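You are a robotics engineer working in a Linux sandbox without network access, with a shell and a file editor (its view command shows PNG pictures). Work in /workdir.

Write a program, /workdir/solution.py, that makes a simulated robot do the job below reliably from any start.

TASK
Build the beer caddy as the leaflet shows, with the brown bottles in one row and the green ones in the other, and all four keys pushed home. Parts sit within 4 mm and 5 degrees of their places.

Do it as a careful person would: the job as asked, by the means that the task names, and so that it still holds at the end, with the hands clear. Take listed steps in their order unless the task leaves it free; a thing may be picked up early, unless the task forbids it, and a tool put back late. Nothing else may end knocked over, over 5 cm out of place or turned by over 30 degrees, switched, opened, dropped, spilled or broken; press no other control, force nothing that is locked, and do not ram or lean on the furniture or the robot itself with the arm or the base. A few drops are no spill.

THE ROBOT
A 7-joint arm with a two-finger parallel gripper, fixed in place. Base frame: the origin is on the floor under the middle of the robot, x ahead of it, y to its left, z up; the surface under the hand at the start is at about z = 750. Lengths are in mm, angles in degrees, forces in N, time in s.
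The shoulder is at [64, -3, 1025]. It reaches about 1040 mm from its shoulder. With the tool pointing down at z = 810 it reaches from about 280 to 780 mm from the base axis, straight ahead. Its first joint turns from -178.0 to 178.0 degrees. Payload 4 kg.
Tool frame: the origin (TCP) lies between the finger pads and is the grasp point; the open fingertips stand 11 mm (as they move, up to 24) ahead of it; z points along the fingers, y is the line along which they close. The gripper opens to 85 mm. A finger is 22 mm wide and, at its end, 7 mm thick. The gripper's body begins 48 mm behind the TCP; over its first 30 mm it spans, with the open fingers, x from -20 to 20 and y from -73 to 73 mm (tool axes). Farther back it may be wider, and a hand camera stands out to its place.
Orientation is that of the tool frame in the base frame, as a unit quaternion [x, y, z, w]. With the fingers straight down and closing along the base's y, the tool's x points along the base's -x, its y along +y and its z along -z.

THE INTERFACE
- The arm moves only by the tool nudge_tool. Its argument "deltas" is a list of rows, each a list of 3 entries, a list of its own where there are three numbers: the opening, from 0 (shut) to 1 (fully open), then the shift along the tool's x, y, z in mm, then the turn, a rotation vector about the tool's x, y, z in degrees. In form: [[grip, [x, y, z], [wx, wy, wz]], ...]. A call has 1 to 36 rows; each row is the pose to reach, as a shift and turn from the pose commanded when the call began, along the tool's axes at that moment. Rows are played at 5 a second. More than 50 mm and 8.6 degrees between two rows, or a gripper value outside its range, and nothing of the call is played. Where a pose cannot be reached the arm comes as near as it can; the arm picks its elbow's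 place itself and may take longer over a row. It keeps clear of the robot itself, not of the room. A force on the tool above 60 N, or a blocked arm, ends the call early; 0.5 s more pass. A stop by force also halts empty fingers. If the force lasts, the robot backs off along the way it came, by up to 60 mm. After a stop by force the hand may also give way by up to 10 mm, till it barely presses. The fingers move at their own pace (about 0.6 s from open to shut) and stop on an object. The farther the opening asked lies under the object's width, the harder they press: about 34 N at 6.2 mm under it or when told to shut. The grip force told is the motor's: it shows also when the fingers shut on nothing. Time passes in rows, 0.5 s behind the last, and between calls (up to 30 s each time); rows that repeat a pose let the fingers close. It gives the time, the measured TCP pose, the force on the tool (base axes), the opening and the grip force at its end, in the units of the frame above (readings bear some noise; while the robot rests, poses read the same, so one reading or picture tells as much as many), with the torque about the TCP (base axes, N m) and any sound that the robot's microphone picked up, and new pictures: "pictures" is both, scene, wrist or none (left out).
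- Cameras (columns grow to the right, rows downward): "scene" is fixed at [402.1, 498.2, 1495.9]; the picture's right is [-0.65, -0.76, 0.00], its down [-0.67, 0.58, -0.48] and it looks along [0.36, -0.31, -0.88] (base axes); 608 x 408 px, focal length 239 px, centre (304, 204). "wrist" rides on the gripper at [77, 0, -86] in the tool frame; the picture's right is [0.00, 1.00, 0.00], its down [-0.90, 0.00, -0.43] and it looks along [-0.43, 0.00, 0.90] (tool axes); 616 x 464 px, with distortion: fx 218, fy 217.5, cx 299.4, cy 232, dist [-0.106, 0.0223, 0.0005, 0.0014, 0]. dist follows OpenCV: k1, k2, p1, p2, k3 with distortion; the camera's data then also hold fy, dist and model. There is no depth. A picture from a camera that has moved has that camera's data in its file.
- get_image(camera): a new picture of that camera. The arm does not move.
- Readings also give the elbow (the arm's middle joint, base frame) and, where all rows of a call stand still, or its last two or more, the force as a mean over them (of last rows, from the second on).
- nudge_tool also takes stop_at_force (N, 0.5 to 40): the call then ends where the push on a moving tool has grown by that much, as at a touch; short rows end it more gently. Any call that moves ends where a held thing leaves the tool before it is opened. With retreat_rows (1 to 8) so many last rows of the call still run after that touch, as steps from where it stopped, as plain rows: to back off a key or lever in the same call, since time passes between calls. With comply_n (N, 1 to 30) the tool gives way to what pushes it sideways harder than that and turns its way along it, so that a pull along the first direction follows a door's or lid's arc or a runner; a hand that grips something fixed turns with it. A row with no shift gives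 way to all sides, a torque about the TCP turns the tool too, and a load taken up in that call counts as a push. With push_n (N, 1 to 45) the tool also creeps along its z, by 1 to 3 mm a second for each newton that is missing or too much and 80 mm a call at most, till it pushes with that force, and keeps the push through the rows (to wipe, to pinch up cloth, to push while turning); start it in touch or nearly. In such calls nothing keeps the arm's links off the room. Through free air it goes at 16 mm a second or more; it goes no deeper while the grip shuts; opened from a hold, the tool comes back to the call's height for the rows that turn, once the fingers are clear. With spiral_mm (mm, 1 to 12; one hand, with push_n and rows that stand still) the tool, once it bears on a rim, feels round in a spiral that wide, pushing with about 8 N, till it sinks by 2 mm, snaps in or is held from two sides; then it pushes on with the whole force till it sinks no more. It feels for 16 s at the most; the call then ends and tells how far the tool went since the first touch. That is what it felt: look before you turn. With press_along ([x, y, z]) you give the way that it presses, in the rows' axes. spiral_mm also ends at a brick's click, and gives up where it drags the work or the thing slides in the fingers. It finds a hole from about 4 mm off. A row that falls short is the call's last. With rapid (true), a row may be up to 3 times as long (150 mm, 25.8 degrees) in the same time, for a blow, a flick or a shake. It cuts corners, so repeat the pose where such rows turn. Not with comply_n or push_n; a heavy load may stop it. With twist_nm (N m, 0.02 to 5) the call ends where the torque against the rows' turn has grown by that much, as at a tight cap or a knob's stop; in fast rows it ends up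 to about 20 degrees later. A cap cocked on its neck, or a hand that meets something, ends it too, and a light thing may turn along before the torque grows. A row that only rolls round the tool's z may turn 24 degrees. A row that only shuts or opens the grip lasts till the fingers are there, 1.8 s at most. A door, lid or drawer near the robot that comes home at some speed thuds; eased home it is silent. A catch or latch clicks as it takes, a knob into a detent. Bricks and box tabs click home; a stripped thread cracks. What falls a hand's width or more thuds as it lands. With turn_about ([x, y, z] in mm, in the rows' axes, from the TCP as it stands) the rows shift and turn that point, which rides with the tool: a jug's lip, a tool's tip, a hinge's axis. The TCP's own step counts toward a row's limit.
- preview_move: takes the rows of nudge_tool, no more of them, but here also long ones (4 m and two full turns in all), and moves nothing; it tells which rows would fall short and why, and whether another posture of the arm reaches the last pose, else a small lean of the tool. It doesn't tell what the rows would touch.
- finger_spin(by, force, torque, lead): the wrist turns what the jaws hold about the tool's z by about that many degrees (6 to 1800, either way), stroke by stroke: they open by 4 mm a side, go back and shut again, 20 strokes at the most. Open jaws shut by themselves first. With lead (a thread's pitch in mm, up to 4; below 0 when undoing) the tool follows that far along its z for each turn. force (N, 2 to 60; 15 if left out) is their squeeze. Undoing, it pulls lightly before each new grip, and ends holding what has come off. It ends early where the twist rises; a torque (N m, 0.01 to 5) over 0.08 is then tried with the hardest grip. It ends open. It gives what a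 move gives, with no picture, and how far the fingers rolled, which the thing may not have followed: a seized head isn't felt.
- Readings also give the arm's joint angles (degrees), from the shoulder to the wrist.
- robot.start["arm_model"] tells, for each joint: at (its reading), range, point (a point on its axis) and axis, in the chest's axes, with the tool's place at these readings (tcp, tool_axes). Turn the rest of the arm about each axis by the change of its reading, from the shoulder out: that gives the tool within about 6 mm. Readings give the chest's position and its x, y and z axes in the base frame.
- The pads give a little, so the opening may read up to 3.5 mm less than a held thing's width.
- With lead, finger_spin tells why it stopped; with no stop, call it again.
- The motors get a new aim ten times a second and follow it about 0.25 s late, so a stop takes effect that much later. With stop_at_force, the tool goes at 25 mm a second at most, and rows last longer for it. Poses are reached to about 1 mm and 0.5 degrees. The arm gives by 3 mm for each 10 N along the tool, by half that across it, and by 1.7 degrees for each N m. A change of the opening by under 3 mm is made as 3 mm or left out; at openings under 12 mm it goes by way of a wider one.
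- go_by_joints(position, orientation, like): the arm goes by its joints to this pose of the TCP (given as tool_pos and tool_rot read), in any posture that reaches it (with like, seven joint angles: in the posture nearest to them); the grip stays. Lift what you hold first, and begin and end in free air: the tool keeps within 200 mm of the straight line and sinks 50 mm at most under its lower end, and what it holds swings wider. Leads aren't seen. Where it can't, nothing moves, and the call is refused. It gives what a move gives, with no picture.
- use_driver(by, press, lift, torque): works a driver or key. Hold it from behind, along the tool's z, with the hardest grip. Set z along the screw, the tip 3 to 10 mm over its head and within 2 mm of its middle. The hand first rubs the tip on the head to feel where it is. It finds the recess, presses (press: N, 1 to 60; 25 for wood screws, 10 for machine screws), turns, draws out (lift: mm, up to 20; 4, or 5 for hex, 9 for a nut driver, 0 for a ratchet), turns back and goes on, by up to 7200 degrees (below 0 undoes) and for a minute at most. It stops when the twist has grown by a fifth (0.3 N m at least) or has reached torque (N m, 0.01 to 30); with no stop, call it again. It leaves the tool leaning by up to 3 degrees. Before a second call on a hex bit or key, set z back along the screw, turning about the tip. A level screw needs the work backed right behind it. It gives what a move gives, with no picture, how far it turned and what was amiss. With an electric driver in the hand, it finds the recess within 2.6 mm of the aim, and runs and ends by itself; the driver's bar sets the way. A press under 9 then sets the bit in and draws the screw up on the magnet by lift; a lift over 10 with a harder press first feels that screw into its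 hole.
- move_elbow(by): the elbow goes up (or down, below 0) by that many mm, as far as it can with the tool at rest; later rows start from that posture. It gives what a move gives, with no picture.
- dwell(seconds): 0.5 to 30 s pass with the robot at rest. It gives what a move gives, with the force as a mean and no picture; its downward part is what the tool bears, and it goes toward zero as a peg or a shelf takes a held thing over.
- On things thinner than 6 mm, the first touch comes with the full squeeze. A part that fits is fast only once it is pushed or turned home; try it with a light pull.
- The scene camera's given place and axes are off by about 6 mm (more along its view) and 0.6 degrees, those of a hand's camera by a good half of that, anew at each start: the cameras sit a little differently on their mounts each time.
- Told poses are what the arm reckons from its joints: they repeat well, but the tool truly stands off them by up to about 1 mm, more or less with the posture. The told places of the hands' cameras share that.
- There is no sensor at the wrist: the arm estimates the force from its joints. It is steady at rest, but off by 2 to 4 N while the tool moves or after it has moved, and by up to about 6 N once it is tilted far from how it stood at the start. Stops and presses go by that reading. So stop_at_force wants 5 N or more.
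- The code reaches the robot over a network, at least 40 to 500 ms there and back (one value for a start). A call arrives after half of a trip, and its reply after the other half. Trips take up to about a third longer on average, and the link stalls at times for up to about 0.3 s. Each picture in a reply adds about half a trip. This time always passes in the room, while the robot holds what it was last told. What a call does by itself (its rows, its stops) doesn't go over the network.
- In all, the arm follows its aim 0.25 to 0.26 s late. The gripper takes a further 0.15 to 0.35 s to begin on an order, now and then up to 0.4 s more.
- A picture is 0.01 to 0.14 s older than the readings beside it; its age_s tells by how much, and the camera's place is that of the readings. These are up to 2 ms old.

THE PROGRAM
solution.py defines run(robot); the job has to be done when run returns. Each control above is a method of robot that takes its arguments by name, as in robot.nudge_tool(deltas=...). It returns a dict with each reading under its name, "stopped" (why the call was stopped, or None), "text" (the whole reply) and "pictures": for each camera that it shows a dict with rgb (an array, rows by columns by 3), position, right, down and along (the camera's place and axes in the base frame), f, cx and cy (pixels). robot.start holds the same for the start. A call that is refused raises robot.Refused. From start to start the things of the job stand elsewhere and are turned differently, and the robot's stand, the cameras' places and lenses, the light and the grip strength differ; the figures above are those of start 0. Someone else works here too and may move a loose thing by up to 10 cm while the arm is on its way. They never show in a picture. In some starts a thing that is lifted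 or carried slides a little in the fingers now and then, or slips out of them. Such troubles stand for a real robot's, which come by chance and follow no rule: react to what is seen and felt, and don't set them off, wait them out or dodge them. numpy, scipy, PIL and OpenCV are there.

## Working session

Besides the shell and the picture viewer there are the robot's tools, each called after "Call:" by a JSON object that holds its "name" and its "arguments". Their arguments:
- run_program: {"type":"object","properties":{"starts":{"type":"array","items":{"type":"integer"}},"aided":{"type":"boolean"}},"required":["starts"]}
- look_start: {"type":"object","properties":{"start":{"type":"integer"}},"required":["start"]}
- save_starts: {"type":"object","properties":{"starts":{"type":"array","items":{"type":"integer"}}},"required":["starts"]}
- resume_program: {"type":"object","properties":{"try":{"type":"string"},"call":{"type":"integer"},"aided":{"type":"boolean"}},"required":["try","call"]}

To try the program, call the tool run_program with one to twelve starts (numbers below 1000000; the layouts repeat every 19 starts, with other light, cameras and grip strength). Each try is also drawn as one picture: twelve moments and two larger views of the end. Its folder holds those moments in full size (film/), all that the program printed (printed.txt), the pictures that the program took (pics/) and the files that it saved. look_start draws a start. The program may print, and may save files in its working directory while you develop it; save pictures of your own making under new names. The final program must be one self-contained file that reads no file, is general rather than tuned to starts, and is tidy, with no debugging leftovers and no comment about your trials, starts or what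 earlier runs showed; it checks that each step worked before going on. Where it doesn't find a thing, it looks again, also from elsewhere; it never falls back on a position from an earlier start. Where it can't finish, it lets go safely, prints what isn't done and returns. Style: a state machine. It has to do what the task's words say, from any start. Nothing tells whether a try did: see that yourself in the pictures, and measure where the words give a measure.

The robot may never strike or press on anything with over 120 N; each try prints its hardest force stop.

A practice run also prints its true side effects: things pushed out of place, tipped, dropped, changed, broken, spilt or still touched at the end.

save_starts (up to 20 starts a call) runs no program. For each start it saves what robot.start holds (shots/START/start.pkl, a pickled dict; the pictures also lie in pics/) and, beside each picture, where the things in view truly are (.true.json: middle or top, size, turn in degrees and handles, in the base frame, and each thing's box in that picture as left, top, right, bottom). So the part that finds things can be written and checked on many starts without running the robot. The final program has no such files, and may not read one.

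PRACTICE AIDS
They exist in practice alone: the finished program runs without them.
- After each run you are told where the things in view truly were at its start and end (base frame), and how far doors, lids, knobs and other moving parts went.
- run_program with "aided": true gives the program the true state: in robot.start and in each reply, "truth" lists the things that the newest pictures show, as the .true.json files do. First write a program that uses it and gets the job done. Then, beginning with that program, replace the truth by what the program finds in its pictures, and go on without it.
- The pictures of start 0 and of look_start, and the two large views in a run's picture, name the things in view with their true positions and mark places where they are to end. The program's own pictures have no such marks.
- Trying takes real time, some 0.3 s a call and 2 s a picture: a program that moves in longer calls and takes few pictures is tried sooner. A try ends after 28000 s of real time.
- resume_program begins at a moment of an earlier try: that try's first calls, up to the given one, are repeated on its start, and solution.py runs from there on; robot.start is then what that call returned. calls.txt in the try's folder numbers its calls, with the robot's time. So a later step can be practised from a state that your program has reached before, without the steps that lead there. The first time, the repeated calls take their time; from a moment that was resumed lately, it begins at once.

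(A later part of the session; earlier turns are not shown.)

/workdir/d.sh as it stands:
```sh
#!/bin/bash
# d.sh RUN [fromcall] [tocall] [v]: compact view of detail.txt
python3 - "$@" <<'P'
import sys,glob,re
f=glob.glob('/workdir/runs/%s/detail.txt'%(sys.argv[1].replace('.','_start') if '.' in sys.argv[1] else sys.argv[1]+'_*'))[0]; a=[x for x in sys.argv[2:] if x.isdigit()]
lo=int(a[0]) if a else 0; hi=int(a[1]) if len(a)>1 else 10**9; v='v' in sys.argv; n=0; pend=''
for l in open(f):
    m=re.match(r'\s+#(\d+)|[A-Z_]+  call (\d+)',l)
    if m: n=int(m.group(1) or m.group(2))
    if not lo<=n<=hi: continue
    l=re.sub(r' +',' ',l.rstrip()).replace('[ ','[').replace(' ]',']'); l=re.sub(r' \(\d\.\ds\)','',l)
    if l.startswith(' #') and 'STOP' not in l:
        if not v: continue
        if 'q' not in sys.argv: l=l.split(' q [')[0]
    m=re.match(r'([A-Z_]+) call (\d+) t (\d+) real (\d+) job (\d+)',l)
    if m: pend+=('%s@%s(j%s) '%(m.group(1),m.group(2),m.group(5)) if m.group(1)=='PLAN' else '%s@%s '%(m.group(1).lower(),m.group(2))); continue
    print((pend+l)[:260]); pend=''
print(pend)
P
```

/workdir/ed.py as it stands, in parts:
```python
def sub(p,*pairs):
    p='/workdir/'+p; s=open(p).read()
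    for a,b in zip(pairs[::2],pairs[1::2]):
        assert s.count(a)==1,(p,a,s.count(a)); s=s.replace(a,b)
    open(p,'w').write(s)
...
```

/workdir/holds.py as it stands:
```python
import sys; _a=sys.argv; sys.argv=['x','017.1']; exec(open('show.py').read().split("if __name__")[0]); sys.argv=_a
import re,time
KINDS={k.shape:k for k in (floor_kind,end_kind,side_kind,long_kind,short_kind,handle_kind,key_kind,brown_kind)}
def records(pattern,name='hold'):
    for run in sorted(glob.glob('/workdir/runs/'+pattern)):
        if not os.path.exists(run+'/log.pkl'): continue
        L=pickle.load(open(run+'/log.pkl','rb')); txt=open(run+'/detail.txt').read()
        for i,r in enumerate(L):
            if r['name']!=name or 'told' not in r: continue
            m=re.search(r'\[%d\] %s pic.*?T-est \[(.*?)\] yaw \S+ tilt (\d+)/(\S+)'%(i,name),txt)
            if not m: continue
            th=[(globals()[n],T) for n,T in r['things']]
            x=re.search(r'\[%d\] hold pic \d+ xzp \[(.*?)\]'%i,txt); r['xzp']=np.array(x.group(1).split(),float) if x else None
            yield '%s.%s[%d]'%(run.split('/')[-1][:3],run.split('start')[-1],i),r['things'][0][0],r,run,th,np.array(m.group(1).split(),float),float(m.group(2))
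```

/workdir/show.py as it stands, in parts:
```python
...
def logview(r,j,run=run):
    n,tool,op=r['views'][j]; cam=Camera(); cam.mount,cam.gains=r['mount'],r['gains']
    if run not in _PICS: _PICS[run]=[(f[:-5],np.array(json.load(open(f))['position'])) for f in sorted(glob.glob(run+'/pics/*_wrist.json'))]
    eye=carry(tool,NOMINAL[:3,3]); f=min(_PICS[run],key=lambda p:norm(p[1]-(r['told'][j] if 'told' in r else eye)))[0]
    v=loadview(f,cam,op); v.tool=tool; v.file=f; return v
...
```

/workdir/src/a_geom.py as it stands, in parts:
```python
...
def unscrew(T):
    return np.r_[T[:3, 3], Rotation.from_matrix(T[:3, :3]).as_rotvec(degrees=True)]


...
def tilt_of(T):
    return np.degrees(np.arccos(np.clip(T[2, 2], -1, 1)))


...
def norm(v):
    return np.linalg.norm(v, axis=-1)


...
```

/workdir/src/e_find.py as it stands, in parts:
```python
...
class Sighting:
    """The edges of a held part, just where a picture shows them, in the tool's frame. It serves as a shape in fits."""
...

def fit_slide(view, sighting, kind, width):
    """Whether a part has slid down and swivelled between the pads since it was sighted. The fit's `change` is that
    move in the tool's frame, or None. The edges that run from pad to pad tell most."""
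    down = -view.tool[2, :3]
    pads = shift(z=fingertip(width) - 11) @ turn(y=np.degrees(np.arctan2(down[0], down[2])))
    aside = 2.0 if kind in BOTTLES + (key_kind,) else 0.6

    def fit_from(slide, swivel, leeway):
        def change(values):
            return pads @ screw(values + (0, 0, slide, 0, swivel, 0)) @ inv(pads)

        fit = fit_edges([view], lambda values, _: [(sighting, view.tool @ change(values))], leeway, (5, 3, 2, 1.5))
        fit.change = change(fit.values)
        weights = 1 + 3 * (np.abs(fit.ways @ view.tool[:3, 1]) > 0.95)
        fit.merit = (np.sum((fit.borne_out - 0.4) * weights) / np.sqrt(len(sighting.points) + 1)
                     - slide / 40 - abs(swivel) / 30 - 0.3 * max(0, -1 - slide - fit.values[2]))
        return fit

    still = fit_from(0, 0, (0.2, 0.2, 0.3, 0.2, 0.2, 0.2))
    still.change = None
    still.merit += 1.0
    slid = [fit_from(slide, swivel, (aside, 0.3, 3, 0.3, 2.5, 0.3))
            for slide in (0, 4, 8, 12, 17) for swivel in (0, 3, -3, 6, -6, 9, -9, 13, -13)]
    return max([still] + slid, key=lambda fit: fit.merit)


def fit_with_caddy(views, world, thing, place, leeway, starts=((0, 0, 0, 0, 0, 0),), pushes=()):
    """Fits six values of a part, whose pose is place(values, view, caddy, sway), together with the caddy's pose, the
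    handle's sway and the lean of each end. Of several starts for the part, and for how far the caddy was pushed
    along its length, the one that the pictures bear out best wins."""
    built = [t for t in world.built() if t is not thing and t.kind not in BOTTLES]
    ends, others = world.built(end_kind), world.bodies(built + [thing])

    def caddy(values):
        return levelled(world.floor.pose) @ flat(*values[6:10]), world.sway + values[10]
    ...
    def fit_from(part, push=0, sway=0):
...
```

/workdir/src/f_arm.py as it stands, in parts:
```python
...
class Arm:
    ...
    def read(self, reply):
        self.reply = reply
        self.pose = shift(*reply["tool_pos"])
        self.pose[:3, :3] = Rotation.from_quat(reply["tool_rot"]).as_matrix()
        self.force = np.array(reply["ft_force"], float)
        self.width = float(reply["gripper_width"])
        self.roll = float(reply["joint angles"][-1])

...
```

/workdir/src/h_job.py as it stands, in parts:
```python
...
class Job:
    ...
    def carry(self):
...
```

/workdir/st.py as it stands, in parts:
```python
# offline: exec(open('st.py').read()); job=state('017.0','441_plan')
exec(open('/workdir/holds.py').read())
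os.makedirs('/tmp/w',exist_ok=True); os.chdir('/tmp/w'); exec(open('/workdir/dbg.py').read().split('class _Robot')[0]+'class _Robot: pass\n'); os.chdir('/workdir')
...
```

```bash
cd /workdir && cat > t25.py <<'E'
exec(open('holds.py').read())
out=[]
for tag,name,r,run,th,err,tilt in records(sys.argv[1],'slide'):
    shape,P=th[0]; kind=KINDS[shape]; v=logview(r,0,run)
    s=Sighting.__new__(Sighting); s.points,s.ways=r['points'],r['ways']
    true=carry(P,shape.centre)+P[:3,:3]@err
    src=open('src/e_find.py').read(); 
    if 'fs2' not in globals():
        code=src[src.index('def fit_slide'):src.index('def fit_with_caddy')].replace('def fit_slide','def fs2').replace('return max([still] + slid, key=lambda fit: fit.merit)','return still,max(slid,key=lambda fit: fit.merit)'); exec(code)
    a,b=fs2(v,s,kind,r['width'])
    P0=v.tool@r['held']; P1=v.tool@b.change@r['held']
    e0=(true-carry(P0,shape.centre))@P0[:3,:3]; e1=(true-carry(P1,shape.centre))@P1[:3,:3]
    out.append((name,tag,a.merit,b.merit,a.share,b.share,unscrew(b.change)[[0,2,4]],e0,e1,tilt,tilt_of(P0),tilt_of(P1)))
pickle.dump(out,open('slides.pkl','wb'))
np.set_printoptions(precision=1,suppress=True)
for o in sorted(out,key=lambda o:(o[0],o[3]-o[2])):
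    if o[3]>o[2] or norm(o[7][[0,2]])>3.5: print('%-6s %-11s gain %.1f sh %.2f %.2f'%(o[0],o[1],o[3]-o[2],o[4],o[5]),o[6],'e0',o[7][[0,2]],'e1',o[8][[0,2]],'tilt %d / %.1f %.1f'%o[9:])
print(len(out))
E
time python3 t25.py '018_*' | grep -v ^HANDLE
```

```text
BOTTLE 018.4[106]  gain -0.6 sh 0.72 0.77 [ 0.5 -0.5 -0.2] e0 [-0.   8.5] e1 [0.1 8. ] tilt 0 / 0.3 0.5
BOTTLE 018.4[103]  gain -0.3 sh 0.55 0.64 [-1.2  2.   0.7] e0 [-1.6  3.2] e1 [-1.6  5.3] tilt 1 / 0.1 0.7
BOTTLE 018.2[110]  gain 0.0 sh 0.70 0.84 [ 0.  -0.6  0.1] e0 [0.2 0.9] e1 [0.4 0.3] tilt 1 / 0.4 0.3
BOTTLE 018.4[104]  gain 0.2 sh 0.50 0.70 [ 2.   4.6 -0.6] e0 [-1.2  3.3] e1 [0.1 7.8] tilt 1 / 0.1 0.6
BOTTLE 018.6[103]  gain 0.4 sh 0.54 0.75 [ 1.1 -1.1  0.5] e0 [-1.1 -0.5] e1 [ 0.8 -1.6] tilt 0 / 0.1 0.7
BOTTLE 018.6[89]   gain 0.5 sh 0.52 0.70 [ 0.2 -0.5 -0.7] e0 [-0.   1.4] e1 [-1.   0.9] tilt 1 / 0.2 0.9
BOTTLE 018.6[95]   gain 0.8 sh 0.77 0.86 [-0.2 -0.5 -0. ] e0 [1.1 0.6] e1 [0.8 0.1] tilt 0 / 0.3 0.3
BOTTLE 018.2[138]  gain 1.3 sh 0.52 0.67 [ 0.1 -1.  -0.3] e0 [1.7 1.8] e1 [1.3 0.8] tilt 1 / 0.4 0.1
BOTTLE 018.1[95]   gain 1.6 sh 0.69 0.86 [-0.5 -0.6  0.2] e0 [0.5 0.5] e1 [ 0.2 -0.1] tilt 0 / 0.3 0.1
BOTTLE 018.2[129]  gain 1.8 sh 0.32 0.48 [-2.1 -0.6  5.9] e0 [20.8 -0.3] e1 [28.6  1. ] tilt 17 / 0.4 6.3
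BOTTLE 018.2[135]  gain 2.9 sh 0.34 0.62 [ 0.1  1.5 -2.3] e0 [ 1.1 -0.7] e1 [-2.4  0.8] tilt 1 / 0.3 2.3
BOTTLE 018.2[102]  gain 3.0 sh 0.56 0.90 [-0.9  0.3  1.3] e0 [-3.2 -0.2] e1 [-2.1  0.1] tilt 2 / 0.2 1.2
BOTTLE 018.2[136]  gain 3.5 sh 0.31 0.68 [0.7 0.1 1.7] e0 [-2.9  0.6] e1 [0.5 0.7] tilt 1 / 0.3 1.4
BOTTLE 018.2[109]  gain 3.6 sh 0.53 0.83 [ 0.6  1.4 -0. ] e0 [-0.5 -0.6] e1 [0.1 0.8] tilt 1 / 0.4 0.3
BOTTLE 018.6[87]   gain 3.6 sh 0.52 0.83 [-0.2  1.3  0.5] e0 [-0.9 -0.1] e1 [-0.2  1.2] tilt 0 / 0.2 0.4
BOTTLE 018.2[112]  gain 3.7 sh 0.41 0.73 [ 0.6  2.5 -0.1] e0 [-0.2 -2.3] e1 [0.3 0.2] tilt 0 / 0.3 0.3
BOTTLE 018.4[119]  gain 4.5 sh 0.33 0.75 [ 0.2  6.1 -0.3] e0 [ 0.9 -6.7] e1 [ 0.5 -0.6] tilt 1 / 0.4 0.1
BOTTLE 018.1[117]  gain 4.6 sh 0.38 0.80 [ 0.7  0.6 -1. ] e0 [ 0.4 -0.8] e1 [-0.3 -0.3] tilt 1 / 0.1 1.0
BOTTLE 018.4[102]  gain 4.6 sh 0.22 0.67 [-0.6  6.8 -2.4] e0 [ 3.2 -3.5] e1 [-1.1  3.3] tilt 3 / 0.2 2.2
BOTTLE 018.6[94]   gain 4.9 sh 0.42 0.86 [1.  0.7 0.4] e0 [-0.9 -0.8] e1 [0.7 0. ] tilt 0 / 0.2 0.6
BOTTLE 018.1[102]  gain 5.6 sh 0.30 0.97 [-0.2  4.6  0.8] e0 [-1.7 -4. ] e1 [-0.6  0.6] tilt 1 / 0.4 0.6
END    018.1[26]   gain 0.1 sh 0.85 0.89 [ 0.3  3.5 -0.4] e0 [ 0.5 -2.7] e1 [-0.   0.8] tilt 1 / 0.3 0.5
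END    018.4[24]   gain 0.2 sh 0.76 0.79 [ 0.4  0.8 -0.2] e0 [ 0.7 -1.1] e1 [ 0.3 -0.2] tilt 0 / 0.1 0.4
END    018.4[26]   gain 0.7 sh 0.77 0.80 [-0.4 -0.8 -0. ] e0 [0.3 0.9] e1 [ 0.2 -0. ] tilt 0 / 0.4 0.3
END    018.2[27]   gain 5.1 sh 0.83 0.95 [-1.   1.2  0.9] e0 [-1.9 -0.9] e1 [-0.5  0.5] tilt 1 / 0.1 0.9
END    018.4[12]   gain 7.5 sh 0.74 0.99 [ 0.2  0.6 -1.4] e0 [ 2.  -0.1] e1 [-0.8  0.7] tilt 1 / 0.2 1.2
END    018.2[15]   gain 8.8 sh 0.53 0.97 [-0.6  8.7 -3.5] e0 [ 5.4 -7.4] e1 [-1.   1.9] tilt 4 / 0.1 3.4
FLOOR  018.1[10]   gain -0.2 sh 0.88 0.85 [-0.8  1.6  2.7] e0 [-0.9 -7.1] e1 [-0.8 -0. ] tilt 3 / 0.1 2.7
FLOOR  018.2[11]   gain 0.0 sh 0.92 0.95 [-0.  -0.3  0.5] e0 [-1.2 -0.1] e1 [-1.1  0.7] tilt 0 / 0.2 0.8
FLOOR  018.6[9]    gain 0.4 sh 0.80 0.95 [-0.  -0.3  0.6] e0 [-0.4 -2.2] e1 [-0.3 -1.3] tilt 0 / 0.1 0.5
FLOOR  018.6[7]    gain 0.9 sh 0.68 0.73 [-0.1 -1.2 -0.4] e0 [-0.2  0.3] e1 [-0.5 -1.6] tilt 0 / 0.4 0.6
FLOOR  018.1[8]    gain 1.1 sh 0.57 0.84 [ 0.4 -1.6 -3.2] e0 [0.3 0.5] e1 [-0.5 -7.5] tilt 0 / 0.2 3.3
FLOOR  018.2[7]    gain 3.9 sh 0.78 0.95 [-0.1 -1.   1.6] e0 [-1.3 -2.5] e1 [-0.9 -0.3] tilt 1 / 0.1 1.5
FLOOR  018.2[9]    gain 7.0 sh 0.73 0.89 [-0.7 -0.   4.5] e0 [-0.7 -8.5] e1 [0.1 0.6] tilt 4 / 0.1 4.6
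KEY    018.1[51]   gain -1.0 sh 0.96 0.96 [-0.1  0.2  0.3] e0 [3.8 2.1] e1 [3.8 2.3] tilt 2 / 0.0 0.4
KEY    018.1[50]   gain -0.8 sh 1.00 1.00 [-0.8  1.   1. ] e0 [3.3 1.2] e1 [3.9 2. ] tilt 2 / 0.1 1.0
KEY    018.2[47]   gain 0.0 sh 0.90 0.94 [ 0.6  0.1 -1. ] e0 [-0.3  0.4] e1 [-0.3  0.5] tilt 1 / 0.1 1.1
KEY    018.2[63]   gain 0.0 sh 0.79 0.83 [-1.   0.7  0.5] e0 [0.8 0. ] e1 [1.7 0.4] tilt 1 / 0.1 0.6
KEY    018.1[58]   gain 0.1 sh 0.86 0.90 [0.2 0.7 0.1] e0 [ 0.9 -0.2] e1 [0.9 0.5] tilt 3 / 0.0 0.1
KEY    018.4[54]   gain 0.1 sh 0.75 0.79 [ 0.1 -0.2  0.5] e0 [ 0.3 -0. ] e1 [-0.1 -0. ] tilt 0 / 0.3 0.8
KEY    018.2[227]  gain 0.3 sh 0.86 0.93 [ 0.1  0.8 -0.2] e0 [0.8 0.4] e1 [0.8 1.2] tilt 1 / 0.3 0.1
KEY    018.4[48]   gain 0.3 sh 0.94 1.00 [-0.1 -0.6 -0.2] e0 [-0.4  0.5] e1 [-0.4 -0.1] tilt 1 / 0.3 0.5
KEY    018.1[250]  gain 0.5 sh 0.84 0.95 [-0.3  0.1 -0.6] e0 [ 0.9 -0.8] e1 [ 1.4 -0.7] tilt 0 / 0.3 0.6
KEY    018.6[45]   gain 0.6 sh 0.79 0.91 [-0.   0.1 -0.4] e0 [-1.5 -0.5] e1 [-1.2 -0.5] tilt 1 / 0.2 0.2
KEY    018.1[245]  gain 0.9 sh 0.90 0.97 [0.  0.6 0.3] e0 [0.9 2. ] e1 [1.6 2.1] tilt 2 / 0.1 0.4
KEY    018.1[257]  gain 1.1 sh 0.64 0.98 [-0.8  0.8  0.8] e0 [1.9 0.1] e1 [2.3 1. ] tilt 0 / 0.2 0.6
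KEY    018.4[39]   gain 1.3 sh 0.90 1.00 [-1.1  0.7  1.2] e0 [-0.4  0.5] e1 [0.2 1.1] tilt 1 / 0.3 1.3
KEY    018.6[38]   gain 1.7 sh 0.58 0.88 [ 1.  -0.7 -1.4] e0 [2.2 1.1] e1 [1.8 0.5] tilt 0 / 0.1 1.4
KEY    018.6[36]   gain 1.9 sh 0.58 0.69 [ 0.4  0.7 -0.4] e0 [2.1 0.3] e1 [2.2 1. ] tilt 0 / 0.3 0.7
KEY    018.1[49]   gain 2.3 sh 0.81 0.96 [-2.   2.   2.2] e0 [1.9 0.1] e1 [3.4 1.6] tilt 1 / 0.2 2.1
KEY    018.2[55]   gain 2.7 sh 0.76 1.00 [-1.9  0.5  5.1] e0 [-1.9  0.3] e1 [-2.5  0.9] tilt 0 / 0.2 5.0
KEY    018.2[56]   gain 3.7 sh 0.71 1.00 [-0.8 -0.   1.2] e0 [-2.7  0.3] e1 [-2.5  0.3] tilt 5 / 0.2 1.2
KEY    018.6[44]   gain 3.7 sh 0.74 0.94 [-0.7 -0.8  1.2] e0 [-2.   0.4] e1 [-2.3 -0.2] tilt 0 / 0.0 1.2
KEY    018.2[40]   gain 3.9 sh 0.60 0.79 [0.2 0.7 0. ] e0 [-0.9  0.4] e1 [-1.2  1.1] tilt 1 / 0.3 0.3
KEY    018.1[56]   gain 3.9 sh 0.72 0.94 [-0.2  0.8 -2.4] e0 [-0.4  0.4] e1 [1.3 0.4] tilt 1 / 0.3 2.2
KEY    018.6[200]  gain 6.0 sh 0.48 0.71 [-0.7 -0.9 -0.1] e0 [0.7 0.1] e1 [ 1.4 -0.8] tilt 1 / 0.0 0.1
KEY    018.2[233]  gain 7.2 sh 0.34 0.75 [-2.2  0.2  2.2] e0 [-0.5  0.3] e1 [-0.4 -0.4] tilt 0 / 0.2 2.3
KEY    018.6[195]  gain 8.2 sh 0.11 0.67 [-0.  -1.  -0.2] e0 [0.  0.8] e1 [ 0.  -0.2] tilt 1 / 0.2 0.4
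KEY    018.2[225]  gain 8.3 sh 0.57 0.95 [ 1.2 -0.  -0.5] e0 [ 0.4 -0. ] e1 [-0.5 -0.1] tilt 1 / 0.0 0.5
KEY    018.2[262]  gain 8.4 sh 0.32 0.88 [-0.6 -0.9  0.3] e0 [1.6 0.7] e1 [ 2.1 -0.2] tilt 1 / 0.4 0.7
KEY    018.6[182]  gain 8.6 sh 0.30 0.73 [0.3 0.8 0.6] e0 [ 0.3 -0.1] e1 [-0.3  0.8] tilt 1 / 0.2 0.8
KEY    018.1[243]  gain 9.4 sh 0.55 0.97 [-1.4  2.  -2. ] e0 [ 0.7 -0.6] e1 [1.4 2.1] tilt 0 / 0.2 2.2
KEY    018.6[193]  gain 9.9 sh 0.06 0.72 [0.8 0.3 0.9] e0 [-0.6 -0.9] e1 [-0.6 -0.3] tilt 0 / 0.1 1.0
KEY    018.2[240]  gain 10.0 sh 0.29 1.00 [-0.8 -0.5  0.3] e0 [1.5 0. ] e1 [ 2.1 -0.5] tilt 1 / 0.2 0.2
KEY    018.2[241]  gain 13.2 sh 0.44 1.00 [ 0.7  0.8 -0.2] e0 [ 1.5 -0.9] e1 [ 0.8 -0.1] tilt 1 / 0.1 0.1
KEY    018.1[41]   gain 13.7 sh 0.27 0.90 [1.  0.7 1. ] e0 [-0.2 -2.4] e1 [-1.3 -1. ] tilt 1 / 0.2 1.2
KEY    018.4[37]   gain 14.0 sh 0.37 0.96 [ 1.8  1.6 -1.3] e0 [ 1.  -1.8] e1 [0.6 0.1] tilt 1 / 0.2 1.4
KEY    018.1[273]  gain 14.3 sh 0.42 1.00 [0.4 1.9 0.5] e0 [ 0.4 -3. ] e1 [-0.2 -1. ] tilt 0 / 0.1 0.5
KEY    018.1[319]  gain 14.3 sh 0.42 1.00 [0.3 1.8 0.1] e0 [ 1.1 -2.1] e1 [ 0.8 -0.3] tilt 0 / 0.3 0.3
KEY    018.2[255]  gain 14.4 sh 0.17 1.00 [ 0.1  2.2 -0.8] e0 [-0.3  1.5] e1 [-0.3  2.8] tilt 0 / 0.1 0.8
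KEY    018.1[329]  gain 14.8 sh 0.36 1.00 [0.8 1.8 0.4] e0 [ 1.3 -2.8] e1 [ 0.3 -0.9] tilt 0 / 0.1 0.5
LONG   018.2[83]   gain 0.1 sh 0.84 0.90 [ 0.7  0.2 -0.8] e0 [ 0.5 -0. ] e1 [0.7 0.4] tilt 1 / 0.2 0.9
LONG   018.2[82]   gain 0.3 sh 0.71 0.87 [-0.3  0.3  0.9] e0 [ 0.7 -0.2] e1 [ 1.  -0.2] tilt 0 / 0.1 1.0
LONG   018.6[67]   gain 0.8 sh 0.91 0.99 [-0.4 -0.5  0.4] e0 [-0.6 -0.4] e1 [-0.7 -1. ] tilt 0 / 0.3 0.2
LONG   018.6[68]   gain 1.0 sh 0.89 0.97 [ 0.2  0.4 -0.5] e0 [-1.6 -0.3] e1 [-1.7  0.2] tilt 1 / 0.3 0.6
LONG   018.6[66]   gain 2.2 sh 0.51 0.86 [-0.2 -0.3 -0.1] e0 [-0.7  0.6] e1 [-0.9  0.3] tilt 0 / 0.3 0.4
LONG   018.4[74]   gain 2.7 sh 0.61 0.90 [-0.2  0.4  1.9] e0 [-1.4 -0.2] e1 [-0.4 -0.4] tilt 0 / 0.3 1.9
SHORT  018.4[89]   gain 0.2 sh 0.93 1.00 [-1.2  0.4  4.1] e0 [-1.5 -3.1] e1 [-0.2 -1.4] tilt 5 / 2.4 4.7
SHORT  018.1[81]   gain 0.7 sh 0.94 0.98 [-0.6 -0.3  2.2] e0 [-0.8 -1.6] e1 [-0.1 -1.2] tilt 2 / 0.2 2.4
SIDE   018.4[68]   gain -1.1 sh 0.90 0.89 [-0.   1.1  0. ] e0 [-2.   3.5] e1 [-2.   4.5] tilt 1 / 0.2 0.1
SIDE   018.4[69]   gain -1.1 sh 0.89 0.88 [ 0.1  0.6 -0.5] e0 [-1.6  4.3] e1 [-1.8  5.5] tilt 1 / 0.2 0.5
SIDE   018.4[60]   gain -1.1 sh 0.86 0.85 [ 0.1 -0.8 -0.2] e0 [-1.4  4.4] e1 [-1.5  3.8] tilt 2 / 0.3 0.4
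SIDE   018.4[61]   gain -0.9 sh 0.89 0.91 [ 0.4 -0.8 -1.7] e0 [-1.   4.8] e1 [-1.6  5.8] tilt 2 / 0.3 1.9
SIDE   018.4[59]   gain 0.0 sh 0.75 0.90 [ 0.5  2.3 -2.1] e0 [-0.4  0.8] e1 [-1.1  5.3] tilt 0 / 0.2 2.2
SIDE   018.6[52]   gain 0.2 sh 0.64 0.81 [ 0.   0.3 -0. ] e0 [-0.4  0.3] e1 [-0.4  0.6] tilt 0 / 0.2 0.0
SIDE   018.4[67]   gain 0.3 sh 0.75 0.94 [ 1.   1.8 -3.9] e0 [ 0.3 -2.1] e1 [-1.2  3.9] tilt 3 / 0.1 4.1
SIDE   018.6[59]   gain 1.6 sh 0.31 0.66 [-0.7  3.5  2.9] e0 [-0.6  0.3] e1 [0.5 0.6] tilt 0 / 0.2 2.7
SIDE   018.4[66]   gain 2.2 sh 0.37 0.80 [-0.6  0.5  2.5] e0 [-1.3 -0. ] e1 [-0.3 -2.2] tilt 0 / 0.1 2.4
347
real	2m18.359s
user	2m17.505s
sys	0m0.388s
```

```bash
cd /workdir && cat ed.py && python3 - <<'E'
exec(open('ed.py').read())
sub('src/e_find.py',"still = fit_from(0, 0, (0.2, 0.2, 0.3, 0.2, 0.2, 0.2))","still = fit_from(0, 0, (0.7, 0.4, 0.7, 0.2, 0.3, 0.2))","still.merit += 1.0","still.merit += 1.5")
E
sed -i 's/if o\[3\]>o\[2\] or/if o[3]>o[2]-.7 or/' t25.py; time python3 t25.py '018_*' | grep -v ^HANDLE
```

```text
def sub(p,*pairs):
    p='/workdir/'+p; s=open(p).read()
    for a,b in zip(pairs[::2],pairs[1::2]):
        assert s.count(a)==1,(p,a,s.count(a)); s=s.replace(a,b)
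    open(p,'w').write(s)
def between(p,a,b,new):
    p='/workdir/'+p; s=open(p).read(); assert s.count(a)==1,(a,s.count(a)); i=s.index(a); j=s.index(b,i+1) if b else len(s)
    open(p,'w').write(s[:i]+new+s[j:])
BOTTLE 018.4[103]  gain -1.8 sh 0.58 0.64 [-1.2  2.   0.7] e0 [-1.6  3.2] e1 [-1.6  5.3] tilt 1 / 0.1 0.7
BOTTLE 018.4[106]  gain -1.1 sh 0.73 0.77 [ 0.5 -0.5 -0.2] e0 [-0.   8.5] e1 [0.1 8. ] tilt 0 / 0.3 0.5
BOTTLE 018.2[135]  gain -0.7 sh 0.51 0.62 [ 0.1  1.5 -2.3] e0 [ 1.1 -0.7] e1 [-2.4  0.8] tilt 1 / 0.3 2.3
BOTTLE 018.6[105]  gain -0.6 sh 0.67 0.73 [ 0.1 -0.3  0.1] e0 [ 1.3 -0.7] e1 [ 1.6 -1. ] tilt 1 / 0.2 0.1
BOTTLE 018.6[103]  gain -0.3 sh 0.53 0.75 [ 1.1 -1.1  0.5] e0 [-1.1 -0.5] e1 [ 0.8 -1.6] tilt 0 / 0.1 0.7
BOTTLE 018.6[89]   gain -0.1 sh 0.53 0.70 [ 0.2 -0.5 -0.7] e0 [-0.   1.4] e1 [-1.   0.9] tilt 1 / 0.2 0.9
BOTTLE 018.2[136]  gain 0.2 sh 0.47 0.68 [0.7 0.1 1.7] e0 [-2.9  0.6] e1 [0.5 0.7] tilt 1 / 0.3 1.4
BOTTLE 018.2[129]  gain 0.6 sh 0.37 0.48 [-2.1 -0.6  5.9] e0 [20.8 -0.3] e1 [28.6  1. ] tilt 17 / 0.4 6.3
BOTTLE 018.1[102]  gain 2.5 sh 0.55 0.97 [-0.2  4.6  0.8] e0 [-1.7 -4. ] e1 [-0.6  0.6] tilt 1 / 0.4 0.6
BOTTLE 018.2[112]  gain 2.5 sh 0.50 0.73 [ 0.6  2.5 -0.1] e0 [-0.2 -2.3] e1 [0.3 0.2] tilt 0 / 0.3 0.3
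BOTTLE 018.2[102]  gain 2.6 sh 0.54 0.90 [-0.9  0.3  1.3] e0 [-3.2 -0.2] e1 [-2.1  0.1] tilt 2 / 0.2 1.2
BOTTLE 018.4[119]  gain 3.5 sh 0.39 0.75 [ 0.2  6.1 -0.3] e0 [ 0.9 -6.7] e1 [ 0.5 -0.6] tilt 1 / 0.4 0.1
BOTTLE 018.4[102]  gain 3.9 sh 0.24 0.67 [-0.6  6.8 -2.4] e0 [ 3.2 -3.5] e1 [-1.1  3.3] tilt 3 / 0.2 2.2
END    018.1[14]   gain -0.6 sh 0.92 0.95 [0.1 3.5 0.1] e0 [0.4 0.1] e1 [0.8 3.6] tilt 0 / 0.2 0.3
END    018.1[26]   gain -0.6 sh 0.86 0.89 [ 0.3  3.5 -0.4] e0 [ 0.5 -2.7] e1 [-0.   0.8] tilt 1 / 0.3 0.5
END    018.4[24]   gain -0.4 sh 0.77 0.79 [ 0.4  0.8 -0.2] e0 [ 0.7 -1.1] e1 [ 0.3 -0.2] tilt 0 / 0.1 0.4
END    018.4[12]   gain 1.2 sh 0.93 0.99 [ 0.2  0.6 -1.4] e0 [ 2.  -0.1] e1 [-0.8  0.7] tilt 1 / 0.2 1.2
END    018.2[15]   gain 7.6 sh 0.60 0.97 [-0.6  8.7 -3.5] e0 [ 5.4 -7.4] e1 [-1.   1.9] tilt 4 / 0.1 3.4
FLOOR  018.1[10]   gain -0.6 sh 0.87 0.85 [-0.8  1.6  2.7] e0 [-0.9 -7.1] e1 [-0.8 -0. ] tilt 3 / 0.1 2.7
FLOOR  018.2[7]    gain 0.1 sh 0.91 0.95 [-0.1 -1.   1.6] e0 [-1.3 -2.5] e1 [-0.9 -0.3] tilt 1 / 0.1 1.5
FLOOR  018.2[9]    gain 6.0 sh 0.75 0.89 [-0.7 -0.   4.5] e0 [-0.7 -8.5] e1 [0.1 0.6] tilt 4 / 0.1 4.6
KEY    018.6[45]   gain -0.6 sh 0.91 0.91 [-0.   0.1 -0.4] e0 [-1.5 -0.5] e1 [-1.2 -0.5] tilt 1 / 0.2 0.2
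KEY    018.2[56]   gain -0.6 sh 0.94 1.00 [-0.8 -0.   1.2] e0 [-2.7  0.3] e1 [-2.5  0.3] tilt 5 / 0.2 1.2
KEY    018.6[38]   gain -0.6 sh 0.90 0.88 [ 1.  -0.7 -1.4] e0 [2.2 1.1] e1 [1.8 0.5] tilt 0 / 0.1 1.4
KEY    018.1[51]   gain -0.4 sh 0.92 0.96 [-0.1  0.2  0.3] e0 [3.8 2.1] e1 [3.8 2.3] tilt 2 / 0.0 0.4
KEY    018.2[63]   gain -0.3 sh 0.77 0.83 [-1.   0.7  0.5] e0 [0.8 0. ] e1 [1.7 0.4] tilt 1 / 0.1 0.6
KEY    018.2[47]   gain 0.1 sh 0.88 0.94 [ 0.6  0.1 -1. ] e0 [-0.3  0.4] e1 [-0.3  0.5] tilt 1 / 0.1 1.1
KEY    018.6[193]  gain 0.2 sh 0.61 0.72 [0.8 0.3 0.9] e0 [-0.6 -0.9] e1 [-0.6 -0.3] tilt 0 / 0.1 1.0
KEY    018.2[41]   gain 0.2 sh 0.54 0.76 [-0.2  0.4  0.3] e0 [-0.4  1.3] e1 [-0.3  1.7] tilt 1 / 0.3 0.5
KEY    018.1[50]   gain 0.4 sh 0.94 1.00 [-0.8  1.   1. ] e0 [3.3 1.2] e1 [3.9 2. ] tilt 2 / 0.1 1.0
KEY    018.1[41]   gain 0.6 sh 0.83 0.90 [1.  0.7 1. ] e0 [-0.2 -2.4] e1 [-1.3 -1. ] tilt 1 / 0.2 1.2
KEY    018.4[39]   gain 0.7 sh 0.92 1.00 [-1.1  0.7  1.2] e0 [-0.4  0.5] e1 [0.2 1.1] tilt 1 / 0.3 1.3
KEY    018.1[243]  gain 0.8 sh 0.88 0.97 [-1.4  2.  -2. ] e0 [ 0.7 -0.6] e1 [1.4 2.1] tilt 0 / 0.2 2.2
KEY    018.2[40]   gain 1.5 sh 0.51 0.79 [0.2 0.7 0. ] e0 [-0.9  0.4] e1 [-1.2  1.1] tilt 1 / 0.3 0.3
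KEY    018.1[49]   gain 1.8 sh 0.81 0.96 [-2.   2.   2.2] e0 [1.9 0.1] e1 [3.4 1.6] tilt 1 / 0.2 2.1
KEY    018.1[329]  gain 2.1 sh 0.86 1.00 [0.8 1.8 0.4] e0 [ 1.3 -2.8] e1 [ 0.3 -0.9] tilt 0 / 0.1 0.5
KEY    018.2[55]   gain 2.2 sh 0.76 1.00 [-1.9  0.5  5.1] e0 [-1.9  0.3] e1 [-2.5  0.9] tilt 0 / 0.2 5.0
KEY    018.1[56]   gain 2.4 sh 0.74 0.94 [-0.2  0.8 -2.4] e0 [-0.4  0.4] e1 [1.3 0.4] tilt 1 / 0.3 2.2
KEY    018.2[255]  gain 3.3 sh 0.74 1.00 [ 0.1  2.2 -0.8] e0 [-0.3  1.5] e1 [-0.3  2.8] tilt 0 / 0.1 0.8
KEY    018.4[37]   gain 10.1 sh 0.55 0.96 [ 1.8  1.6 -1.3] e0 [ 1.  -1.8] e1 [0.6 0.1] tilt 1 / 0.2 1.4
LONG   018.6[67]   gain -0.3 sh 0.95 0.99 [-0.4 -0.5  0.4] e0 [-0.6 -0.4] e1 [-0.7 -1. ] tilt 0 / 0.3 0.2
LONG   018.6[68]   gain -0.3 sh 0.92 0.97 [ 0.2  0.4 -0.5] e0 [-1.6 -0.3] e1 [-1.7  0.2] tilt 1 / 0.3 0.6
SHORT  018.4[89]   gain -0.3 sh 0.92 1.00 [-1.2  0.4  4.1] e0 [-1.5 -3.1] e1 [-0.2 -1.4] tilt 5 / 2.4 4.7
SHORT  018.1[81]   gain -0.1 sh 0.94 0.98 [-0.6 -0.3  2.2] e0 [-0.8 -1.6] e1 [-0.1 -1.2] tilt 2 / 0.2 2.4
SIDE   018.4[68]   gain -1.7 sh 0.92 0.89 [-0.   1.1  0. ] e0 [-2.   3.5] e1 [-2.   4.5] tilt 1 / 0.2 0.1
SIDE   018.4[69]   gain -1.7 sh 0.91 0.88 [ 0.1  0.6 -0.5] e0 [-1.6  4.3] e1 [-1.8  5.5] tilt 1 / 0.2 0.5
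SIDE   018.4[60]   gain -1.6 sh 0.86 0.85 [ 0.1 -0.8 -0.2] e0 [-1.4  4.4] e1 [-1.5  3.8] tilt 2 / 0.3 0.4
SIDE   018.4[61]   gain -1.2 sh 0.86 0.91 [ 0.4 -0.8 -1.7] e0 [-1.   4.8] e1 [-1.6  5.8] tilt 2 / 0.3 1.9
SIDE   018.4[67]   gain -0.4 sh 0.77 0.94 [ 1.   1.8 -3.9] e0 [ 0.3 -2.1] e1 [-1.2  3.9] tilt 3 / 0.1 4.1
SIDE   018.4[59]   gain -0.3 sh 0.73 0.90 [ 0.5  2.3 -2.1] e0 [-0.4  0.8] e1 [-1.1  5.3] tilt 0 / 0.2 2.2
347
real	2m13.226s
user	2m12.550s
sys	0m0.558s
```

```bash
cd /workdir && ./d.sh 018.1 328 362 v q | cut -c1-230; ./d.sh 018.6 631 672 v | cut -c1-200; cat t19.py
```

```text
PLAN@328(j10)  plan brown bottle: brown bottle at [503.6 343.6 853.5] tilt 0 g0 -> [-65.6 33. 26.]
inspect@328 pick@328  #329 rows 35 sf None p [504.8 343. 993.9] F [0.2 1.1 0.3] w 52.4 q [42 37 10 64 -6 79 -123]
 [100] refit pic 330 brown bottle d [0.1 1.6] sh 0.68 n 90 T-est [-0.7 -0.2 -0.5] yaw - tilt 0/0.0
 #331 rows 2 sf None p [503.9 345.4 994.3] F [0.1 0.9 1.1] w 52.4 q [42 37 10 64 -6 80 -124]
 #332 rows 8 sf 10 p [503.7 345.4 944.3] F [-0.2 1.2 1.6] w 52.4 q [43 39 10 70 -6 72 -123]
 #333 rows 1 sf None p [503.6 344.9 943.9] F [0.4 0.9 -0.5] w 25.5 q [43 39 10 70 -6 72 -123]
 #335 rows 7 sf 25 p [503.7 345.1 990.1] F [-0.3 2. -4.5] w 25.5 q [43 37 10 64 -6 79 -124]
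carry@335  #336 rows 36 sf None p [446.5 329.4 1271.6] F [1.1 1.2 -3.6] w 25.5 q [39 29 -2 24 0 117 -101]
 #336 STOP {'out of reach, approached as far as the arm can': 'row 12 (row 12: joint 6 at its end (1 is at the shoulder); short by 9.0 mm and 8.0 degrees)'} [1.1 1.2 -3.6]
TROUBLE the arm was stopped on its way
recover@336  #337 rows 5 sf 30 p [446.5 329.3 1275.] F [0.4 1.2 -4.5] w 25.5 q [39 29 -2 24 0 117 -100]
 #337 STOP {'out of reach, approached as far as the arm can': 'row 3 (row 3: joint 6 at its end (1 is at the shoulder); short by 6.0 mm and 0.0 degrees)'} [0.4 1.2 -4.5]
carry@337  #338 rows 23 sf None p [451. 298.7 1272.1] F [0.9 1.8 -3.5] w 25.5 q [38 27 4 28 -5 117 -85]
 #338 STOP {'out of reach, approached as far as the arm can': 'row 2 (row 2: joint 6 at its end (1 is at the shoulder); short by 9.0 mm and 4.0 degrees)'} [0.9 1.8 -3.5]
TROUBLE the arm was stopped on its way
recover@338  #339 rows 5 sf 30 p [450.7 297.4 1282.2] F [0.7 2.2 -3.4] w 25.5 q [37 27 4 26 -5 118 -85]
 #339 STOP {'out of reach, approached as far as the arm can': 'row 4 (row 4: joint 6 at its end (1 is at the shoulder); short by 6.0 mm and 1.0 degrees)'} [0.7 2.2 -3.4]
carry@339  #340 rows 11 sf None p [505.3 345. 1004.4] F [0.4 1.3 -3.9] w 25.5 q [43 37 11 62 -7 81 -123]
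 UNEXPECTED amber ale bottle [505.0, 344.0, 910.0] yaw -91.0 tilt 1 off 4
 [102] slide pic 341 SLID [-0.2 4.6 0.8] sh 0.97 n 66 T-est [-0.6 0.3 0.6] yaw - tilt 1/0.6
 #342 rows 2 sf None p [504.2 345.1 1008.3] F [0.6 0.7 -3.9] w 25.5 q [43 36 11 63 -7 81 -124]
 [103] slide pic 343 still sh 0.88 n 66 T-est [-0.5 0.2 0.7] yaw - tilt 0/0.1
 #344 rows 6 sf 15 p [503.8 345. 982.5] F [-0.4 0.9 -3.5] w 25.5 q [43 37 11 66 -7 77 -123]
align@344  [104] slide pic 345 still sh 0.91 n 66 T-est [-0.4 -0.2 0.5] yaw - tilt 0/0.1
 [105] hold pic 345 xzp [0.4 -0.4 0.] cad [0. 1.3 -0. 0.1 0.] sh 0.58 n 59 sup 0.84 T-est [0.1 -0. 0.] yaw - tilt 0/0.2 | T-est [-1.1 -1.3 0.]
insert@345  #346 rows 3 sf 14 p [503.2 345.6 975.5] F [0.2 0.2 -3.7] w 25.5 q [43 37 11 67 -7 76 -123]
 #347 rows 2 sf 14 p [503.4 345.7 973.4] F [0.1 0.9 -4.] w 25.5 q [43 37 11 67 -7 76 -123]
 #348 rows 10 sf 14 p [503.7 345.5 964.2] F [-0.4 1.8 -3.8] w 25.5 q [43 38 11 68 -7 74 -123]
 #349 rows 2 sf 14 p [503.7 345.6 965.1] F [-0.4 1.3 -3.9] w 25.5 q [43 38 11 68 -7 74 -123]
 #350 rows 10 sf 14 p [503.6 345.2 956.] F [0.1 1.6 -3.4] w 25.5 q [43 38 11 69 -7 73 -123]
 #351 rows 2 sf 12 p [503.8 345.5 953.7] F [-0.1 1.2 -2.8] w 25.5 q [43 38 11 70 -7 73 -123]
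 #352 rows 4 sf 16.0 p [504.7 345.1 948.] F [0.5 1.8 -0.6] w 25.5 q [43 38 11 70 -7 72 -122]
 touch beyond 0.0
 #353 rows 2 sf None p [503.3 344.8 948.1] F [0.1 1.1 -4.7] w 25.5 q [43 38 11 70 -8 72 -122]
release@353  #354 rows 1 sf None p [503.4 345.2 948.3] F [0.3 1.3 -0.2] w 52.4 q [43 38 11 70 -8 72 -122]
 #355 rows 8 sf 15 p [503.2 344.5 999.] F [-0.8 1.2 -0.2] w 52.4 q [43 36 11 64 -7 80 -123]
survey@355  #356 rows 17 sf None p [469.5 -150.6 1128.6] F [-0.2 1.5 1.1] w 52.4 q [-2 18 27 72 -8 93 -77]
 #358 rows 10 sf None p [470.4 181.1 1129.8] F [-0.2 0.3 0.5] w 52.4 q [30 19 10 69 -3 93 -96]
 #360 rows 11 sf None p [600.9 59.4 1079.3] F [0.3 0.5 0.4] w 52.4 q [5 33 -2 55 1 92 -6]
 #362 rows 8 sf None p [540.3 330.5 1079.4] F [-0.4 0. 1.1] w 52.4 q [32 41 -8 42 5 98 -12]

PLAN@631(j16)  plan handle key: key at [425.1 249. 780.] tilt 0 g0 -> [115.4 0. 232.]
inspect@631  #632 rows 17 sf None p [407.2 258.6 889.6] F [-1.1 -3. -2.3] w 38.0
 #634 rows 20 sf None p [441.9 258.9 890.] F [-3.3 0.2 0.4] w 38.0
 [179] key pic 635 score 1.16 at [424.9 249.7 780.] z [0. 0. 100.] T-est [-0.4 0.6 0.] yaw 1.8 tilt 0/0.0
pick@635  #636 rows 14 sf None p [430.7 246.2 857.4] F [-1.9 0. -0.1] w 38.0
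 [180] refit pic 637 key d [0.4 0.1 1.1] sh 0.84 n 62 T-est [-0.1 0.8 0.] yaw 0.7 tilt 0/0.0
 #638 rows 2 sf None p [431. 247.2 856.5] F [-1.6 -0.5 -0.1] w 34.0
 #639 rows 8 sf 10 p [431.1 247. 806.9] F [-2.1 -0.2 -1.4] w 34.0
 #640 rows 1 sf None p [431. 246.9 806.9] F [-2.2 -0.4 -1.2] w 22.1
 #642 rows 7 sf 25 p [430.9 246.8 852.1] F [-1.7 -0.9 -2.1] w 22.1
carry@642  #643 rows 18 sf None p [469.9 48. 1086.] F [-1.8 -1. 0.1] w 22.1
 [182] slide pic 644 SLID [0.3 0.8 0.6] sh 0.73 n 33 T-est [-0.3 -0.3 0.8] yaw -0.2 tilt 1/0.8
 #645 rows 2 sf None p [469.6 48.2 1086.9] F [-2. -0.2 -0.8] w 22.1
 [183] slide pic 646 still sh 0.73 n 33 T-est [-0.3 -0.6 0.8] yaw -0.1 tilt 1/0.4
 #647 rows 6 sf 15 p [469.6 28.8 1061.5] F [-2.7 -2.1 0.9] w 22.1
align@647  [184] slide pic 648 still sh 0.73 n 33 T-est [0.4 -0.6 1.2] yaw -0.1 tilt 1/0.3
 [185] hold pic 648 xzp [-0.1 -0.4 0.2] cad [0.9 0.2 0.4 0. -0.7] sh 0.77 n 33 sup 0.86 T-est [0.5 -0.9 0.8] yaw -0.1 tilt 1/0.3 | T-est [-1.5 -1.2 -0.4]
insert@648  #649 rows 3 sf 14 p [469.1 26.7 1056.9] F [-1.9 -1.2 0.1] w 22.1
 #650 rows 2 sf 14 p [469.3 26.8 1057.] F [-1.9 -1.3 0.] w 22.1
 #651 rows 10 sf 14 p [470. 26.6 1052.3] F [-3.8 -0.1 9.4] w 22.1
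 #652 rows 4 sf None p [469.4 26.6 1056.9] F [-2. -0.3 -0.9] w 22.1
 #653 rows 2 sf 14 p [469.4 26.6 1056.8] F [-2.1 -0.3 -0.9] w 22.1
 #654 rows 10 sf 14 p [470. 27. 1052.3] F [-3.2 -1. 8.8] w 22.1
 #655 rows 4 sf None p [469.1 27. 1057.6] F [-1.7 -1.1 -2.3] w 22.1
 #656 rows 2 sf 14 p [469.1 27. 1057.5] F [-1.6 -1.1 -2.3] w 22.1
 #657 rows 10 sf 14 p [469.8 26.8 1052.1] F [-4.2 -0.1 10.1] w 22.1
 #658 rows 4 sf None p [469.9 27. 1057.6] F [-3. -0.2 -0.8] w 22.1
 #659 rows 2 sf 14 p [469.7 26.9 1056.4] F [-2.9 -0.1 -0.8] w 22.1
 #660 rows 10 sf 14 p [469.3 26.6 1052.4] F [-2.2 1.4 8.5] w 22.1
 #661 rows 4 sf None p [469.5 26.9 1058.3] F [-1.9 0.8 -1.2] w 22.1
TROUBLE the part does not go in
recover@661  #662 rows 11 sf 30 p [469.3 49.1 1086.3] F [-2.3 -0.2 0.] w 22.1
carry@662  #663 rows 2 sf None p [469.3 49. 1086.3] F [-2.3 -0.1 -0.2] w 22.1
 UNEXPECTED caddy handle [470.0, -99.0, 996.0] yaw 90.0 tilt 0 off 4
 [186] slide pic 664 still sh 0.70 n 33 T-est [0.2 -0.1 1.] yaw 0.0 tilt 1/0.1
 #665 rows 6 sf 15 p [469.5 29.2 1061.9] F [-2.3 -0.3 -0.2] w 22.1
align@665  [187] slide pic 666 still sh 0.73 n 33 T-est [0. 0.1 0.4] yaw 0.0 tilt 1/0.1
 [188] hold pic 666 xzp [-0.3 -0.5 0.2] cad [-0.4 -0.3 0.5 -0. -2.1] sh 0.76 n 32 sup 0.87 T-est [0.2 -0. -0.] yaw 0.0 tilt 1/0.2 | T-est [-1.1 -0.9 -0.5]
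insert@666  #667 rows 3 sf 14 p [469.1 24.4 1056.5] F [-2.5 0. -0.7] w 22.1
 #668 rows 2 sf 14 p [469.2 24.5 1056.6] F [-2.4 0.1 -0.6] w 22.1
 #669 rows 10 sf 14 p [470.4 24.3 1047.7] F [-2.2 -0.5 -0.4] w 22.1
 #670 rows 4 sf 12 p [470.3 24.4 1036.] F [-2.1 -0.7 0.7] w 22.1
 #671 rows 4 sf 16.0 p [470.4 24.5 1030.4] F [-2.2 -0.4 3.7] w 22.1
 touch beyond 0.9
 #672 rows 2 sf None p [470.4 24.5 1030.5] F [-1.9 -0.3 1.6] w 22.1
release@672 
exec(open('dev.py').read())
import time
def simulate(k,verbose):
    w=load_world(k); jobs=leaflet_jobs(); t0=time.time(); site=choose_site(w,jobs)
    print('==',k,'site',None if site is None else (int(site[0,3]),int(site[1,3]),round(yaw_of(site))),'%.0fs'%(time.time()-t0),flush=True)
    if site is None: return
    w.site=site
    here=hand_pose((470,-150,1130),75); roll=posture(here)[1]
    def go(goal,opening,space,load=None):
        nonlocal here,roll
        t=time.time(); r=route(here,roll,goal,space,opening,load); here=goal; roll=posture(goal)[1]
        return "NOROUTE %.1fs"%(time.time()-t) if r is None else '%d rows %.1fs'%(len(r),time.time()-t)
    todo=[[rest_step(floor_kind,site)]]+jobs
    i=0;n=0
    while i<len(todo) and n<40:
        n+=1; steps=todo[i]; t0=time.time(); things=[w.floor] if i==0 else w.loose(steps[0].kind)
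        small=[t for t in w.loose() if t.kind in BOTTLES+(key_kind,)]
        bl=within(WORK_ZONE,site,small)+(within(FLOOR,w.floor.pose,small,4) if i==0 else []) if i<5 else []
        if bl: things=bl[:1]; steps=[st for sp in free_spots(w,bl[0]) for st in rest_steps(bl[0],sp)[:1 if bl[0].kind in BOTTLES else None]]; print('   clear',bl[0].kind.name,bl[0].middle)
        tr=plan_transfer(w,things,steps) if things else None
        if tr is None:
            print('  ',i-1,steps[0].title,'NO PLAN %.0fs'%(time.time()-t0),[(int(tilt_of(t.pose)),t.middle.round()) for t in things])
            if not things: i+=1; continue
            th=things[0]; st=steps[0]
        else:
            th,st,g=tr.thing,tr.step,tr.grasp; dt=time.time()-t0
            T=th.pose@tr.take@g.hold; a=go(T@shift(z=-STANDOFF),g.opening,Space(w.bodies()))
            here=raised(T,45); way=[P@tr.put@g.hold for P in st.placed(w.floor.pose)]
            b=go(way[0],g.width,Space(w.bodies([th])),carry(inv(g.hold),th.shape.surface)); here=way[-1]@shift(z=-STANDOFF); roll=posture(here)[1]
            lean=lambda T:int(np.degrees(np.arccos(-T[2,2])))
            if verbose or 'NO' in a+b or (st.seat is None and th is not w.floor) or dt>8 or max(float(q.split()[-1][:-1]) for q in (a,b))>5 or max(lean(T),lean(way[-1]))>42: print('  ',i-1,st.title,'tilt',int(tilt_of(th.pose)),'g',th.kind.grasps.index(g),'lean',lean(T),lean(way[-1]),'plan %.1fs'%dt,a,'|',b,'->',int(tilt_of(st.way[-1])),st.way[-1][:2,3].round(),flush=True)
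        if st.seat is None: th.pose=st.way[-1]
        else: th.seat=st.seat; th.pose=w.floor.pose@st.seat
        i+= st in todo[i]
for k in map(int,sys.argv[2:]): simulate(k,int(sys.argv[1]))
```

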